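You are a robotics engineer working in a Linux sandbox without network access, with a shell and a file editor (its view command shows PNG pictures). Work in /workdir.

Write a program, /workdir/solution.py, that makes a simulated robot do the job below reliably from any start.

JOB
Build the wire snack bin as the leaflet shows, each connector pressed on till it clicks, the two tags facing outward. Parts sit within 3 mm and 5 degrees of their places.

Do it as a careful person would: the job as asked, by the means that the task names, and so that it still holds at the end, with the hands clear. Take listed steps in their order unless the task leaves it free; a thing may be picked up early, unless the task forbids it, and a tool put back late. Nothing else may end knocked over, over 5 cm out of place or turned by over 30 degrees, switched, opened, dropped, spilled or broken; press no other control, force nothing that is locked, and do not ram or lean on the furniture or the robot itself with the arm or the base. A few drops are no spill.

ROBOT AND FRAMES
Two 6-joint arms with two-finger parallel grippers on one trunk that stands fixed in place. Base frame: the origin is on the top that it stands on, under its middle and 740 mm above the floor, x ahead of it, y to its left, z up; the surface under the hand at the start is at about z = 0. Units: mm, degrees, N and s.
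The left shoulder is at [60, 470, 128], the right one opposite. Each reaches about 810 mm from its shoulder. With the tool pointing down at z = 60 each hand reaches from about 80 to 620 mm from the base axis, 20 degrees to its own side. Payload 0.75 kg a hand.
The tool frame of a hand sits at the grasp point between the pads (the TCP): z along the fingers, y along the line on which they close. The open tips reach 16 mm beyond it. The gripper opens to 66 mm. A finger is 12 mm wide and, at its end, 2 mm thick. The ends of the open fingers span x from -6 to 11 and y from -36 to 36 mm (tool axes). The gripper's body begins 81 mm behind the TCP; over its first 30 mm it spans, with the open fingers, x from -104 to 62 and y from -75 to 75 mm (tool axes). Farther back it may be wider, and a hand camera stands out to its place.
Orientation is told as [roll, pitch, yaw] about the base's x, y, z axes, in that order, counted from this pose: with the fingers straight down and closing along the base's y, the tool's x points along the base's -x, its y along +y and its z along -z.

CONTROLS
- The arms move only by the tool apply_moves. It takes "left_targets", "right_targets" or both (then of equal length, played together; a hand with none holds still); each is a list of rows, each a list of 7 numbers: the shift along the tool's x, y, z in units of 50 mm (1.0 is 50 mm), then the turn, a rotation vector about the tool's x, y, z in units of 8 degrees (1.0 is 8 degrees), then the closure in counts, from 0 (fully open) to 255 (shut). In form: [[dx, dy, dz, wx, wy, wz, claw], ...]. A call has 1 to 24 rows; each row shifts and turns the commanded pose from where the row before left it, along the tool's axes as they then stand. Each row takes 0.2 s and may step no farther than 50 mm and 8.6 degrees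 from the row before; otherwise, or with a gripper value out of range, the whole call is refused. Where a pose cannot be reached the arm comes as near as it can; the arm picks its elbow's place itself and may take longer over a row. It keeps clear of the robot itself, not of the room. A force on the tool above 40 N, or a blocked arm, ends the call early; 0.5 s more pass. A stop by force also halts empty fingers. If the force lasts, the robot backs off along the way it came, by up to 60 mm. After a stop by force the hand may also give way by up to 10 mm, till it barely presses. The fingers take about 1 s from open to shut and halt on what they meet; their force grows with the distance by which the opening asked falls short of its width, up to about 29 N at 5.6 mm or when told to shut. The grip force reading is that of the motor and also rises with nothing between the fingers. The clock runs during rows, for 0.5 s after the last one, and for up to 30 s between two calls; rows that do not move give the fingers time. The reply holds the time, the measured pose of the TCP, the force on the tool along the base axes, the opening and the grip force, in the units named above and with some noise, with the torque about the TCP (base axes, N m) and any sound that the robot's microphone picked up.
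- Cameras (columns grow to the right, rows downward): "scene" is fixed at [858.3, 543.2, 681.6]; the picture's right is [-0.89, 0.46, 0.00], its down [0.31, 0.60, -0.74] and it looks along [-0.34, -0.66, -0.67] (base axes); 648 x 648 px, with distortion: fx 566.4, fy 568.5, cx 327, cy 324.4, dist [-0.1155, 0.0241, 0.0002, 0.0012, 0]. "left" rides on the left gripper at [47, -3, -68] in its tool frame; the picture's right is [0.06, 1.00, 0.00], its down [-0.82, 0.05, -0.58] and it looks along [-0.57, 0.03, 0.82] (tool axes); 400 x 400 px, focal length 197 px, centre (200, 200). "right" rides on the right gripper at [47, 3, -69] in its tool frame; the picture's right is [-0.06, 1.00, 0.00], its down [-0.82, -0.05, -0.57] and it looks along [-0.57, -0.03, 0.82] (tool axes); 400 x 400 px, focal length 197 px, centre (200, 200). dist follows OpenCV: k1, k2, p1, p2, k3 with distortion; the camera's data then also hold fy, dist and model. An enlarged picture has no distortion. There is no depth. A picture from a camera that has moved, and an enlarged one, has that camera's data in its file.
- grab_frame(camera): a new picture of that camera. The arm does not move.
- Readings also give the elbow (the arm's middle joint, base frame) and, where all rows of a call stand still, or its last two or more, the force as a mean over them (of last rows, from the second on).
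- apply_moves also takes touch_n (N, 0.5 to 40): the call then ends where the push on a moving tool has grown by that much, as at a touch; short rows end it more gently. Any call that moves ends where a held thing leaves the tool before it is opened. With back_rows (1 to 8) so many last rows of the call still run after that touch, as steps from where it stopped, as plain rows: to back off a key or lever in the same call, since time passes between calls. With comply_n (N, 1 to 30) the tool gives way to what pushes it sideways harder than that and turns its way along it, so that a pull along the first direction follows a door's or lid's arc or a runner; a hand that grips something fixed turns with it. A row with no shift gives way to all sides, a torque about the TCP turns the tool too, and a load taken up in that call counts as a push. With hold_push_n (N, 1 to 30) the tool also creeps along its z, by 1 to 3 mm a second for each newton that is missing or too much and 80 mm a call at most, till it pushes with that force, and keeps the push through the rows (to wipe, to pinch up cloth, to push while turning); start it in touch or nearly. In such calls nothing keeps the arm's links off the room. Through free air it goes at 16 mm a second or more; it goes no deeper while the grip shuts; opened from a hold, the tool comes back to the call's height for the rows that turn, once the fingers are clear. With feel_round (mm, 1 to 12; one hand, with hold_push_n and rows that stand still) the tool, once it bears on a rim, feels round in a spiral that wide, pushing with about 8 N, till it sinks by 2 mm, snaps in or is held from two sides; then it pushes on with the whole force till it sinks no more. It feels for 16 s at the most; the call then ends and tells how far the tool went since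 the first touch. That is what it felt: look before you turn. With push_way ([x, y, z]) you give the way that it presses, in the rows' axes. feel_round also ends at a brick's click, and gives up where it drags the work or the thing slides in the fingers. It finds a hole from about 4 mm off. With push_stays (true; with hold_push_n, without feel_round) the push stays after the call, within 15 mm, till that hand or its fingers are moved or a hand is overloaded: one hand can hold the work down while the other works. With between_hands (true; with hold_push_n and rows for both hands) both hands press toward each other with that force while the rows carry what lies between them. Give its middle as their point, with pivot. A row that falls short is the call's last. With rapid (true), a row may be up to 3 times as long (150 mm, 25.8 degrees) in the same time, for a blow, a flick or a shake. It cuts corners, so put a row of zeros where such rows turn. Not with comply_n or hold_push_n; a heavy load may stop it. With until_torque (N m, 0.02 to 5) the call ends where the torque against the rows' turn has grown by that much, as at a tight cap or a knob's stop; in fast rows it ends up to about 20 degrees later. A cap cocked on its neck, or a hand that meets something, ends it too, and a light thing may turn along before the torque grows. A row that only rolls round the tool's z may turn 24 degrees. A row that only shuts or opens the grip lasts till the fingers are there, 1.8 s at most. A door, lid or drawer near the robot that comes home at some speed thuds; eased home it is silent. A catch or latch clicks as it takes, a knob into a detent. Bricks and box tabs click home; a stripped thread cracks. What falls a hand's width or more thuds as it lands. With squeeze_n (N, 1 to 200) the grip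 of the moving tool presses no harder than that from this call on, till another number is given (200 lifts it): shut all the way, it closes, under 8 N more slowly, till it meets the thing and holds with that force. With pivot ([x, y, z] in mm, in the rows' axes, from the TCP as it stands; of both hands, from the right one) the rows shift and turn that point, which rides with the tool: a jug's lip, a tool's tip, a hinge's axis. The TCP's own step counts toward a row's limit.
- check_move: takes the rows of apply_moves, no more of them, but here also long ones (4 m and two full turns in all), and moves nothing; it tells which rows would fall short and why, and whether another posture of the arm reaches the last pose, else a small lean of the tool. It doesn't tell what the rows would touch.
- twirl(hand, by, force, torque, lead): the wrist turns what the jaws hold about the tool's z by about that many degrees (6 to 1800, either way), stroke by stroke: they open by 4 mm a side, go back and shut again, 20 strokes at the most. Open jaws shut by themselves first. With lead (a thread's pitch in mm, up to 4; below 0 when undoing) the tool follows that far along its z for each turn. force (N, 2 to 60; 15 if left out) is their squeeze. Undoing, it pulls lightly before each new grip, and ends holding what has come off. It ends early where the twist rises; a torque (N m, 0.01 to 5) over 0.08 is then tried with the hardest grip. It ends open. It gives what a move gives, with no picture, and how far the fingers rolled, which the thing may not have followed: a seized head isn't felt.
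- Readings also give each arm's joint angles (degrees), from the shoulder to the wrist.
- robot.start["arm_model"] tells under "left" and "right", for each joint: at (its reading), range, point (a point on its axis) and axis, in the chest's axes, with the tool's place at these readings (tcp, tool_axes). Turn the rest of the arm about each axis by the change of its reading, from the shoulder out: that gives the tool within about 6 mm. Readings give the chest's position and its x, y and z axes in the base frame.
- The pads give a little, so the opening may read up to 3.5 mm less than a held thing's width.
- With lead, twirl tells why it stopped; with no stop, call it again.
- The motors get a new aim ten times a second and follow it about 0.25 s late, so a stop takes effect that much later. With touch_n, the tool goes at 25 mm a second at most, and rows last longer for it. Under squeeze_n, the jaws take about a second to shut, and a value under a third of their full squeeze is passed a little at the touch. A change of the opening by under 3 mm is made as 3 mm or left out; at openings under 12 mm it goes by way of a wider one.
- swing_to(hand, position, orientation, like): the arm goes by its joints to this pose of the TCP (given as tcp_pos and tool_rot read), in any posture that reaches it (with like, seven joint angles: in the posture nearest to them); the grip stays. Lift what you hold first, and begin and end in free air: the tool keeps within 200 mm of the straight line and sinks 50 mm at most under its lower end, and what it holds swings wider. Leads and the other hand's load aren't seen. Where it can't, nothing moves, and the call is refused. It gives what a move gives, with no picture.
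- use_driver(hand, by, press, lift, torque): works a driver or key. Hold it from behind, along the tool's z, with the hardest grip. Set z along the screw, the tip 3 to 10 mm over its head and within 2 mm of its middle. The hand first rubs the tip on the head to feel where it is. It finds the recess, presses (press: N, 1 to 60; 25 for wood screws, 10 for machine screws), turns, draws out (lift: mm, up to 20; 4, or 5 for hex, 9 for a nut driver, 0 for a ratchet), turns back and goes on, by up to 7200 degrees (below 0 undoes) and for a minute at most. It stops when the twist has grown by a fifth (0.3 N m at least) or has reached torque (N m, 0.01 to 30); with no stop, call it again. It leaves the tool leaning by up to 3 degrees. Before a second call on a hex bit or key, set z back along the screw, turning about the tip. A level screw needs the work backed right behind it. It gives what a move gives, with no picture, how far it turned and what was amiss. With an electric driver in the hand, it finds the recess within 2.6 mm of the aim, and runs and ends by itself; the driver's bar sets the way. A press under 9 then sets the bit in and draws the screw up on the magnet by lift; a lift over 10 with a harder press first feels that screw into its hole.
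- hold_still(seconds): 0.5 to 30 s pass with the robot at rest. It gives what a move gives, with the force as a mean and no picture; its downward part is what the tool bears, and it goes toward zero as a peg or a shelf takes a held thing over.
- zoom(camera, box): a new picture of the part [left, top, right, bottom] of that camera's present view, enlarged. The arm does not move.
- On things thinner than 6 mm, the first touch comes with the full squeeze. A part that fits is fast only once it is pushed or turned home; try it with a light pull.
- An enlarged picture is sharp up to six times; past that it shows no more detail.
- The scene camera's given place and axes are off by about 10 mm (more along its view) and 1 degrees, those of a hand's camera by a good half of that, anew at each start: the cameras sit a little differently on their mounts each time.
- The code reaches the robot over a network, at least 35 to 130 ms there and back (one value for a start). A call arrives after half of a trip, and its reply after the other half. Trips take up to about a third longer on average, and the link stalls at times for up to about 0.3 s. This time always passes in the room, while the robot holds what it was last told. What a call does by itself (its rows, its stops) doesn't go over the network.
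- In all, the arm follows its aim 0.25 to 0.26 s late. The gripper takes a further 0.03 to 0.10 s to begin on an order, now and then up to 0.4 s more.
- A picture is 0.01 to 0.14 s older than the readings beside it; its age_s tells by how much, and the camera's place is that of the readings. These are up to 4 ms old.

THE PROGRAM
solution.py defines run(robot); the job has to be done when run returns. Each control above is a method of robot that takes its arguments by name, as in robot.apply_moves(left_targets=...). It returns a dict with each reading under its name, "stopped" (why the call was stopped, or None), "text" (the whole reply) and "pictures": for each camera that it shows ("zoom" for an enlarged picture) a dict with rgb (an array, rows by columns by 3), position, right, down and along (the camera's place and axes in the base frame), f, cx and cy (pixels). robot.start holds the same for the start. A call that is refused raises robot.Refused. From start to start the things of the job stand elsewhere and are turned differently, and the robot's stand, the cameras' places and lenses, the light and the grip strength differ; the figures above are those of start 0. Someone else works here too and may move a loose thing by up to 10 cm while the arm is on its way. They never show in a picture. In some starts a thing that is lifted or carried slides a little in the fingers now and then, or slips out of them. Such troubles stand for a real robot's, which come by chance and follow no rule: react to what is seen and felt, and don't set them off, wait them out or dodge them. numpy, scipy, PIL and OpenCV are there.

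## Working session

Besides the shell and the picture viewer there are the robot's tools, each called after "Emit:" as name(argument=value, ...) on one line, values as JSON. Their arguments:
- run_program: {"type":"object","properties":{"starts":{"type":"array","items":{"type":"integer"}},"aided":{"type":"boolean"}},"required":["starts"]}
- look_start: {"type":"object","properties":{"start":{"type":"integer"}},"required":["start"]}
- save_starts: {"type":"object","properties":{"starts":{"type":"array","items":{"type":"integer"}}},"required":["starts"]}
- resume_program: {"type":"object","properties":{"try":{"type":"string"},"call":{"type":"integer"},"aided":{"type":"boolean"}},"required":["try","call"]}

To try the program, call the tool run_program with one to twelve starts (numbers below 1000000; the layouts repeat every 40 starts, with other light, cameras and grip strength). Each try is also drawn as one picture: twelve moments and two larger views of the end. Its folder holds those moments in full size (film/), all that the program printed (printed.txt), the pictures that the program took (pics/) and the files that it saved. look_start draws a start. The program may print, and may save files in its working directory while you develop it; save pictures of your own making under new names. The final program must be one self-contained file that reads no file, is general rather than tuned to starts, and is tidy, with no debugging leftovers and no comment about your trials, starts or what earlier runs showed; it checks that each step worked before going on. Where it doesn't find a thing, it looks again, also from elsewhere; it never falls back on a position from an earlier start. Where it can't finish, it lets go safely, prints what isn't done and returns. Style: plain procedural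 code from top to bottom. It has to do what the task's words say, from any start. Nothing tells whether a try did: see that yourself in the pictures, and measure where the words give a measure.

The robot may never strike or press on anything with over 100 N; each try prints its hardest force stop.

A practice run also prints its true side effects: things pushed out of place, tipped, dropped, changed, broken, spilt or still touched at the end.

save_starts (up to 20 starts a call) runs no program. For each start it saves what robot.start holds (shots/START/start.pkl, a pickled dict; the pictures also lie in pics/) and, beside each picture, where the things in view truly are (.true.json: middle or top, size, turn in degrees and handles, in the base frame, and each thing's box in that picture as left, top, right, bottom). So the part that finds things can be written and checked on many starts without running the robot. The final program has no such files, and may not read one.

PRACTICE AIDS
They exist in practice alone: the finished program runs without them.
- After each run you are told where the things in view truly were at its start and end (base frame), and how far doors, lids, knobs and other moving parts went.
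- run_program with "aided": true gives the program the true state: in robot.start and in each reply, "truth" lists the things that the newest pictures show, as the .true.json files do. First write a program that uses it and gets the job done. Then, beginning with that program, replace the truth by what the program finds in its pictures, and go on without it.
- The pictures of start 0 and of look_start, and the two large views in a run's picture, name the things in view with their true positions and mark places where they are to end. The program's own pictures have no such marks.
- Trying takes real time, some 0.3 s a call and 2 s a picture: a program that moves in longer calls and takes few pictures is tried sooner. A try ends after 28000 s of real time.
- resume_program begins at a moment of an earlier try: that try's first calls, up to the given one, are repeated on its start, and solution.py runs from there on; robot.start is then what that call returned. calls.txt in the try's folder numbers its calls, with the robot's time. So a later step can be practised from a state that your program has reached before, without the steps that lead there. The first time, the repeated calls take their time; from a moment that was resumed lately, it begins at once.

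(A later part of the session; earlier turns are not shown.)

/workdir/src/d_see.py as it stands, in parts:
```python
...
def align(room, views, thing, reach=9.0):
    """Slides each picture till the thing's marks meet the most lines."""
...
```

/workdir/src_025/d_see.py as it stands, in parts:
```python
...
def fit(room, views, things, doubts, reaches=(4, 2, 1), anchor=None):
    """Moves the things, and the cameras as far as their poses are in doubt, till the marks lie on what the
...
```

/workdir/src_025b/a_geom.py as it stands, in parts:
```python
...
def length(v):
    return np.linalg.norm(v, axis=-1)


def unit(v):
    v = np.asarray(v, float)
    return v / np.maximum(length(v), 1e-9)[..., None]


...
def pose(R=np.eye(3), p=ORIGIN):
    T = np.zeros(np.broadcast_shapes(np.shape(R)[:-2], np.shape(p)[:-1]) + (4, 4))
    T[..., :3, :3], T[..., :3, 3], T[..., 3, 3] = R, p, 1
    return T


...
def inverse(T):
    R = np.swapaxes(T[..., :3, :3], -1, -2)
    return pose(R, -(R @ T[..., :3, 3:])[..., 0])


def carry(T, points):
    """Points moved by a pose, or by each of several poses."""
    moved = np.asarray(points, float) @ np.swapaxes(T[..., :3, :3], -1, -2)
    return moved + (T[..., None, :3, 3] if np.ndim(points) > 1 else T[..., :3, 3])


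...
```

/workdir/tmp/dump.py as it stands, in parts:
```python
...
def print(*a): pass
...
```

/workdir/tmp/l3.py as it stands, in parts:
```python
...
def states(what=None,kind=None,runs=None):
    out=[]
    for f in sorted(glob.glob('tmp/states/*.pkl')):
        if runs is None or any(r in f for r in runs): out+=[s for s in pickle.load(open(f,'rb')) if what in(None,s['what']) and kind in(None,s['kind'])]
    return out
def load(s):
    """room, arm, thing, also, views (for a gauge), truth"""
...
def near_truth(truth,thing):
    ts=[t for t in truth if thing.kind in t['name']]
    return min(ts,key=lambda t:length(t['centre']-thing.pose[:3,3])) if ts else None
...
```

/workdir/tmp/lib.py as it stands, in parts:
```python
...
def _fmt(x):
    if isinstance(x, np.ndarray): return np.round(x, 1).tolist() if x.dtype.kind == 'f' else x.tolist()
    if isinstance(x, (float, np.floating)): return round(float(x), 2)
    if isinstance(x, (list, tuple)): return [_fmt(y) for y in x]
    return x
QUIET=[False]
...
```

```bash
cd /workdir && cat > tmp/t5.py <<'E'
exec(open('tmp/l3.py').read()); QUIET[0]=True
for s in states('gauge','grid',sys.argv[1:]):
    room,arm,g,also,views,truth=load(s)
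    if also: continue
    t=near_truth(truth,g); P=g.pose; out=[]
    if length(P[:3,3]-t['centre'])>12: continue
    for v in views:
        g.pose=pose(P[:3,:3],t['centre']); v.doubt=np.array([10,10,3,.1,.1,.1]); align(room,[v],g,12)
        n,sh=fit(room,[v],[g],[(.01,.01,.01,2,2,2)],(3,2,1.2,1.2))[0]; m=t['centre']; d=carry(v.taken_at@inverse(v.pose),m)-m
        out.append((v.camera[0],int(length(m-v.pose[:3,3])),round(abs(unit(m-v.pose[:3,3])@P[:3,1]),1),n,round(sh,2),d.round().astype(int).tolist()))
    print(s['run'][-2:],s['last'],arm.side[0],P[:3,3]-t['centre'],_fmt(out))
E
python3 tmp/t5.py start15. start19. start4. start11. start7.| cut -c1-210
```

```text
11 104 r [ 1.7  3.3 -0.7] [['r', 129, 0.0, 14, 1.0, [0, 0, 0]], ['s', 759, 0.8, 163, 0.99, [0, 2, -1]], ['l', 529, 0.5, 153, 1.0, [3, 1, 1]]]
11 108 r [ 0.3  0.8 -0.9] [['l', 154, 0.0, 9, 0.89, [1, 0, 1]], ['s', 760, 0.8, 164, 0.99, [1, 1, -2]], ['r', 129, 0.0, 13, 0.92, [0, 0, 0]]]
11 182 r [ 2.6  2.9 -0.9] [['r', 125, 0.0, 10, 0.9, [3, 1, 1]], ['s', 751, 0.6, 154, 1.0, [1, 1, -2]], ['l', 596, 0.2, 65, 0.72, [5, -4, 0]]]
11 186 r [ 5.9 -3.4 -1.2] [['l', 161, 0.0, 11, 1.0, [4, 3, -5]], ['s', 750, 0.7, 156, 1.0, [0, 1, -2]], ['r', 125, 0.0, 8, 1.0, [3, 1, 1]]]
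11 430 r [ 2.1  2.8 -1.4] [['r', 123, 0.0, 10, 0.9, [-2, 3, -5]], ['s', 747, 0.1, 29, 1.0, [0, 1, -1]], ['l', 592, 0.1, 42, 0.98, [2, -2, -1]]]
11 434 r [ 3.3 -0.9 -2.1] [['l', 143, 0.0, 10, 0.3, [-1, 0, -1]], ['s', 746, 0.1, 31, 0.97, [1, 1, -1]], ['r', 121, 0.0, 8, 1.0, [3, 1, -1]]]
11 510 r [ 1.2  3.5 -1.6] [['r', 109, 0.8, 60, 0.95, [1, 4, -2]], ['s', 748, 0.3, 129, 0.98, [1, 1, -3]], ['l', 595, 0.2, 70, 0.97, [4, -5, 0]]]
11 514 r [ 1.6  4.8 -1.1] [['l', 176, 0.0, 22, 0.95, [3, 1, 0]], ['s', 746, 0.3, 123, 0.98, [0, 1, -3]], ['r', 110, 0.8, 62, 0.97, [1, 5, -1]]]
15 125 r [ 1.6 -4.8 -1.3] [['r', 139, 0.1, 9, 0.22, [8, -3, -4]], ['s', 787, 0.1, 32, 1.0, [-1, -5, 0]], ['l', 532, 0.5, 154, 0.98, [1, -8, -3]]]
15 130 r [-0.1 -7.  -3.4] [['l', 153, 0.9, 149, 0.97, [2, -3, -1]], ['s', 786, 0.1, 29, 1.0, [-1, -5, 0]], ['r', 137, 0.1, 17, 0.65, [8, -4, -1]]]
15 276 r [ 1.5 -3.8  0.3] [['r', 141, 0.0, 11, 1.0, [-4, 6, 3]], ['s', 794, 0.7, 163, 0.99, [-1, -4, 0]], ['l', 586, 0.2, 63, 0.78, [-1, -4, -2]]]
15 361 r [ 1.6 -1.2  3. ] [['r', 143, 0.0, 7, 1.0, [0, 2, 7]], ['s', 797, 0.6, 159, 1.0, [-1, -5, -1]], ['l', 589, 0.4, 151, 1.0, [1, -7, -3]]]
15 365 r [-0.1 -5.8  1.5] [['l', 159, 0.0, 26, 0.85, [-4, -1, 4]], ['s', 797, 0.6, 159, 0.99, [-1, -5, -1]], ['r', 144, 0.0, 5, 1.0, [1, 0, 3]]]
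15 440 r [ 1.9 -4.4 -0. ] [['r', 140, 0.0, 15, 0.93, [2, -1, -3]], ['s', 804, 0.7, 172, 0.99, [-1, -5, 0]], ['l', 639, 0.2, 36, 0.86, [-1, -1, -4]]]
15 444 r [-2.3 -1.8  4.1] [['l', 174, 0.0, 15, 0.6, [-3, -1, -2]], ['s', 804, 0.7, 172, 0.99, [-2, -5, 0]], ['r', 141, 0.0, 12, 0.5, [-2, 2, 4]]]
15 549 r [-2.6  2.7  6.6] [['r', 146, 0.0, 12, 1.0, [2, 0, 1]], ['s', 805, 0.7, 161, 0.99, [-1, -5, 0]], ['l', 588, 0.1, 42, 0.98, [-2, -3, -1]]]
19 311 r [-5.5  3.  -1. ] [['r', 132, 0.0, 12, 1.0, [-6, 2, 4]], ['s', 1167, 0.7, 168, 0.99, [-6, 3, -1]], ['l', 583, 0.2, 43, 0.79, [1, -5, 1]]]
19 315 r [-5.2  2.5 -0.9] [['l', 171, 0.0, 20, 1.0, [-1, 1, -4]], ['s', 1166, 0.7, 168, 0.99, [-6, 3, 0]], ['r', 130, 0.0, 12, 1.0, [-2, -1, -1]]]
t4 224 r [-0.5  0.4 -0.7] [['r', 139, 0.1, 13, 1.0, [-2, 3, 2]], ['s', 938, 0.7, 165, 0.99, [-2, -3, -3]], ['l', 588, 0.2, 61, 0.84, [0, -4, 4]]]
t4 228 r [ 3.7 -7.8  0.3] [['l', 164, 0.0, 7, 0.86, [-3, -1, -2]], ['s', 938, 0.7, 165, 1.0, [-2, -4, -3]], ['r', 139, 0.1, 11, 1.0, [0, 0, 0]]]
t4 460 r [ 4.4  2.2 -2.9] [['r', 106, 0.9, 100, 0.97, [-2, 0, 0]], ['s', 932, 0.1, 36, 0.64, [0, -11, -1]], ['l', 647, 0.1, 52, 0.85, [-1, -5, 3]]]
t7 231 r [ 4.8 -1.6 -1.5] [['r', 118, 0.0, 6, 0.83, [5, -2, 0]], ['s', 789, 0.3, 121, 0.95, [1, -1, -2]], ['l', 525, 0.5, 157, 0.84, [4, -2, -3]]]
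t7 236 r [ 4.6 -0.3 -3.8] [['l', 150, 0.1, 26, 0.85, [2, -3, 3]], ['s', 792, 0.3, 126, 0.97, [0, -1, -3]], ['r', 120, 0.0, 7, 1.0, [4, -1, -5]]]
t7 266 r [3.2 1.7 3.1] [['r', 120, 0.1, 9, 0.33, [8, 2, 3]], ['s', 810, 0.8, 163, 0.96, [1, -1, -1]], ['l', 584, 0.2, 60, 0.8, [2, 1, 1]]]
t7 270 r [1.7 4.6 2.9] [['l', 170, 0.0, 12, 0.67, [12, 9, -16]], ['s', 810, 0.8, 158, 0.97, [1, 0, -1]], ['r', 119, 0.1, 8, 0.38, [8, 2, 3]]]
t7 343 r [ 5.6 -1.6 -0.3] [['r', 108, 0.0, 5, 1.0, [5, -2, 2]], ['s', 804, 0.6, 144, 0.99, [1, -1, 0]], ['l', 583, 0.4, 150, 0.95, [5, -2, -2]]]
t7 347 r [ 5.5 -1.2 -1.7] [['l', 166, 0.1, 15, 0.8, [3, -1, 1]], ['s', 803, 0.6, 139, 0.99, [1, 0, -1]], ['r', 108, 0.0, 5, 1.0, [5, -2, 2]]]
t7 421 r [ 6.  -2.1  0. ] [['r', 119, 0.0, 10, 1.0, [4, 2, 0]], ['s', 820, 0.5, 170, 0.99, [1, -1, -1]], ['l', 645, 0.2, 85, 0.69, [6, -7, -4]]]
t7 425 r [ 5.6 -3.6 -1.8] [['l', 167, 0.0, 16, 0.81, [5, 1, -8]], ['s', 819, 0.5, 167, 0.99, [1, -1, -1]], ['r', 118, 0.0, 10, 0.7, [5, 0, -2]]]
t7 500 r [ 4.5 -2.   0.5] [['r', 115, 0.0, 9, 1.0, [4, -2, -2]], ['s', 790, 0.1, 30, 0.97, [1, 0, -1]], ['l', 522, 0.5, 154, 0.97, [4, -3, -3]]]
t7 504 r [ 3.8  0.2 -0.8] [['l', 150, 0.1, 17, 0.94, [2, -1, -2]], ['s', 789, 0.1, 27, 0.96, [0, 0, -1]], ['r', 115, 0.0, 8, 1.0, [3, -1, -1]]]
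```

```bash
cd /workdir && grep -h "seated connector" runs/025_start11/log.txt runs/025_start19/log.txt | cut -c1-110 | head -24; for r in 11 19 7 4; do grep "calibration" runs/025_start$r/log.txt | tail -1 | cut -c1-200; done; grep -h "search board\|search rack\|search leaf" runs/025*/log.txt | cut -c1-150; grep -n "anchor" src/*.py | cut -c1-150
```

```text
[633|1017|65]   seated connector 210 0.9 [-0.2, -2.3, 0.4] 1.74 ['off', [2.6, 1.7, -1.5], 'yaw', -17.63, -108.
[639|1029|66]   seated connector 189 0.83 [-0.3, -0.1, 0.9] 1.26 ['off', [1.8, 3.6, -0.3], 'yaw', -17.5, -108.
[697|1115|68]   seated connector 118 0.88 [-0.3, -0.8, -0.3] 2.07 ['off', [1.9, 0.5, -0.4], 'yaw', -16.97, 162
[701|1118|69]   seated connector 103 0.87 [-0.2, -0.8, -0.3] 2.7 ['off', [1.7, 0.5, -0.4], 'yaw', -19.55, 162.
[761|1194|72]   seated connector 209 0.88 [-0.2, -0.8, 0.2] 1.51 ['off', [1.7, 1.4, -0.4], 'yaw', -16.09, 162.
[765|1198|72]   seated connector 188 0.87 [-0.1, -0.6, 0.3] 1.3 ['off', [2.0, 1.4, -0.3], 'yaw', -17.07, 162.0
[829|1282|75]   seated connector 174 0.89 [-0.4, -0.7, 1.1] 4.78 ['off', [2.0, 3.1, -0.9], 'yaw', -21.48, -17.
[833|1288|75]   seated connector 175 0.87 [-0.4, -0.7, 1.0] 1.96 ['off', [1.7, 2.5, -0.6], 'yaw', -16.35, -17.
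[889|1364|79]   seated connector 151 0.85 [-0.2, -0.7, 0.9] 0.77 ['off', [1.2, 0.7, -0.2], 'yaw', -17.64, 72.0
[893|1368|79]   seated connector 56 0.93 [-0.4, -0.9, 1.1] 1.31 ['off', [1.6, 0.5, -0.5], 'yaw', -17.72, 72.0,
[962|1456|83]   seated connector 197 0.83 [-0.5, -0.6, 0.7] 0.62 ['off', [1.7, 2.1, -0.3], 'yaw', -17.03, 72.0
[966|1459|83]   seated connector 123 0.8 [-0.3, -1.1, 0.9] 0.56 ['off', [1.5, 1.7, -0.1], 'yaw', -17.92, 72.0,
[1157|1729|99]   seated connector 197 0.84 [-0.3, -0.6, -0.8] 1.83 ['off', [4.3, 2.1, 0.8], 'yaw', -18.12, -10
[1160|1731|100]   seated connector 66 0.89 [-1.4, -0.4, -2.8] 1.88 ['off', [2.3, 1.5, -1.2], 'yaw', -17.06, 16
[1164|1736|100]   seated connector 136 0.88 [-0.5, -0.5, -1.0] 0.4 ['off', [2.4, 1.6, -0.3], 'yaw', -17.68, 16
[1167|1738|101]   seated connector 183 0.86 [-0.3, -0.5, -1.0] 1.84 ['off', [2.1, 2.6, -0.4], 'yaw', -19.48, 1
[1169|1740|101]   seated connector 113 0.92 [-0.2, -0.6, -0.2] 2.07 ['off', [2.1, 2.5, 0.3], 'yaw', -17.57, -1
[1171|1742|102]   seated connector 6 1.0 [-0.5, -0.7, 0.3] 0.46 ['off', [1.1, 1.4, 0.8], 'yaw', -17.98, 72.0, 
[1175|1746|102]   seated connector 140 0.91 [-0.3, -0.4, -0.4] 1.12 ['off', [1.4, 0.8, -0.2], 'yaw', -18.81, 7
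[1178|1748|103]   seated connector 190 0.91 [-0.3, -0.5, -0.3] 0.77 ['off', [1.9, 1.3, -0.2], 'yaw', -17.9, 72
[549|936|69]   seated connector 189 0.84 [0.8, 0.6, 0.5] 0.95 ['off', [-2.6, 1.5, 0.2], 'yaw', -166.99, 13.0, 
[553|940|70]   seated connector 153 0.82 [0.8, 0.5, 0.5] 1.58 ['off', [-2.8, 2.1, -0.7], 'yaw', -167.6, 13.0, 
[654|1089|76]   seated connector 197 0.79 [0.7, 0.6, 0.6] 1.94 ['off', [-3.0, 3.0, -0.7], 'yaw', -165.01, -167
[658|1093|77]   seated connector 175 0.83 [0.3, 0.5, 0.3] 1.26 ['off', [-3.5, 3.5, -1.3], 'yaw', -165.54, -167
[60|147|14] calibration right [2.1, 1.4, 0.9, 2.6, 2.5, 2.6, 1.6, 1.6, 3.8, 2.5, 2.0, 1.9, 1.8, 2.6, 1.1, 2.3, 1.7, 1.3] [471.8, 43.2, -0.2, -0.1, -0.1, 163.7]
[59|151|14] calibration right [1.1, 3.5, 2.6, 1.9, 1.1, 1.8, 1.8, 4.0, 2.5, 3.4, 3.4, 4.0, 5.3, 3.7, 3.8, 3.2, 3.8, 3.8] [496.5, -47.1, -0.1, 0.1, 0.1, 2.0]
[59|149|14] calibration right [0.7, 2.1, 1.9, 1.2, 1.1, 1.6, 1.7, 2.1, 1.0, 1.3, 1.6, 1.3, 1.6, 2.2, 2.4, 1.4, 2.4, 2.7] [481.7, 51.1, -0.1, 0.0, 0.0, 18.0]
[57|136|13] calibration right [3.5, 4.1, 2.7, 3.5, 1.3, 3.0, 2.1, 3.3, 2.1, 1.6, 1.5, 2.2, 2.5, 2.3, 2.0, 2.4, 2.6, 2.6] [441.9, 183.3, -0.1, -0.0, -0.0, 177.1]
[8|16|3] search rack scene [[399, 0.96, [475.8, -204.7, 0.1, 16.0]], [99, 0.65, [547.2, -183.8, 0.1, 16.0]], [204, 0.83, [512.0, -195.0, 0.1, 16.0]]]
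[9|21|6] search leaflet scene [[82, 0.59, [262.7, 104.3, -2.0, -2.8]], [119, 0.72, [255.0, 2.7, -3.3, -3.0]], [69, 0.57, [249.8, -99.4, -2.7, -3.2]]]
[10|25|7] search board scene [[39, 0.58, [465.1, 319.4, 0.3, 0.6]], [0, 0.47, [492.3, -213.2, 0.0, -164.0]], [0, 0.5, [486.1, -187.0, 0.0, -164.0]]]
[8|16|3] search rack scene [[433, 0.97, [479.6, -217.4, -0.0, 6.1]], [174, 0.67, [552.9, -211.7, -0.2, 5.8]], [106, 0.49, [589.8, -206.7, -0.2, 5.9]]]
[9|21|5] search leaflet scene [[184, 0.88, [258.7, 76.0, 1.8, -1.5]], [0, 0.58, [264.7, 177.3, 0.0, -1.4]], [99, 0.67, [256.4, -25.3, 2.0, -1.7]]]
[10|25|7] search board scene [[36, 0.56, [463.9, 348.8, 0.2, -0.3]], [0, 0.52, [494.3, -229.3, 0.0, -173.8]], [0, 0.2, [465.8, -233.1, -0.1, -173.5]]]
[8|22|3] search rack scene [[464, 0.96, [489.6, -270.2, -0.1, -3.5]], [316, 0.83, [526.5, -272.7, -0.2, -3.6]], [181, 0.59, [563.5, -275.6, -0.2, -3.6
[9|29|6] search leaflet scene [[121, 0.71, [302.1, 0.1, -2.7, -0.8]], [77, 0.58, [305.5, 102.2, -1.3, -0.6]], [13, 0.24, [333.9, 3.6, -0.5, -0.8]]]
[10|35|7] search board scene [[35, 0.55, [476.4, 315.2, 0.0, 1.3]], [15, 0.37, [590.7, -509.0, 0.0, 89.8]], [0, 0.58, [502.1, -283.6, 0.0, 176.7]]]
[8|17|3] search rack scene [[805, 0.97, [489.1, -301.5, 0.0, 8.2]], [656, 0.92, [524.2, -297.2, -0.1, 8.1]], [509, 0.79, [451.9, -307.0, 0.0, 8.1]]]
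[9|25|6] search leaflet scene [[81, 0.58, [297.8, 93.8, -1.3, -5.6]], [118, 0.72, [284.8, -7.5, -2.2, -5.8]], [45, 0.45, [272.7, -111.4, -4.3, -6.4]]]
[10|31|7] search board scene [[41, 0.59, [468.8, 325.8, -0.1, -1.3]], [0, 0.25, [594.2, -7.0, 0.0, 87.4]], [0, 0.19, [595.0, -113.3, -0.0, 92.1]]]
[8|18|3] search rack scene [[325, 1.0, [485.9, -120.0, 0.1, 16.3]], [156, 0.85, [521.5, -109.7, -0.1, 16.4]], [75, 0.63, [556.2, -97.5, -0.0, 16.3]]]
[9|24|5] search leaflet scene [[140, 0.77, [263.4, 76.8, 1.1, 1.1]], [66, 0.54, [267.5, -24.3, -0.9, 0.8]], [71, 0.57, [261.4, 178.7, -2.0, 1.1]]]
[10|30|7] search board scene [[59, 0.72, [481.2, 400.9, 0.3, -0.2]], [1, 0.1, [586.5, -416.2, -0.0, 88.0]], [17, 0.42, [580.3, -453.3, 0.0, 179.2]]]
[8|21|3] search rack scene [[467, 0.96, [481.1, -200.0, 0.1, -1.2]], [320, 0.82, [518.0, -200.9, -0.1, -1.3]], [288, 0.75, [443.6, -200.4, 0.0, -1.2]]
[9|29|6] search leaflet scene [[180, 0.87, [292.5, 74.9, 1.7, 1.3]], [117, 0.71, [290.0, 176.0, 1.7, 1.5]], [63, 0.54, [297.1, -27.1, -0.8, 1.2]]]
[10|34|7] search board scene [[35, 0.57, [479.2, 305.3, 0.2, -0.5]], [0, 0.6, [494.5, -213.6, 0.0, 179.0]], [8, 0.33, [579.6, -36.2, -0.0, 179.7]]]
src/d_see.py:220:def fit(room, views, things, doubts, reaches=(4, 2, 1), anchor=None):
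src/d_see.py:222:    views show. The camera `anchor` stays. Gives for each thing how many marks show and which share fits."""
src/d_see.py:224:    doubts = list(doubts) + [view.doubt * (0.2 if view.camera == anchor else 1) for view in views]
src/f_find.py:57:def fit_connector(room, views, connector, doubt, anchor=None):
src/f_find.py:59:    fit(room, views, [connector], [(*doubt[:5], 0.1)], (6, 3, 1.5), anchor)
src/f_find.py:61:    return fit(room, views, [connector], [(*doubt[:5], 3)], (1.5, 1), anchor)[0]
src/f_find.py:130:def place_tag(room, views, tag, pixel, anchor=None):
src/f_find.py:139:        fit(room, views, [tag], [(8, 8, 8, 6, 6, 6)], (6, 3, 1.5), anchor)
```

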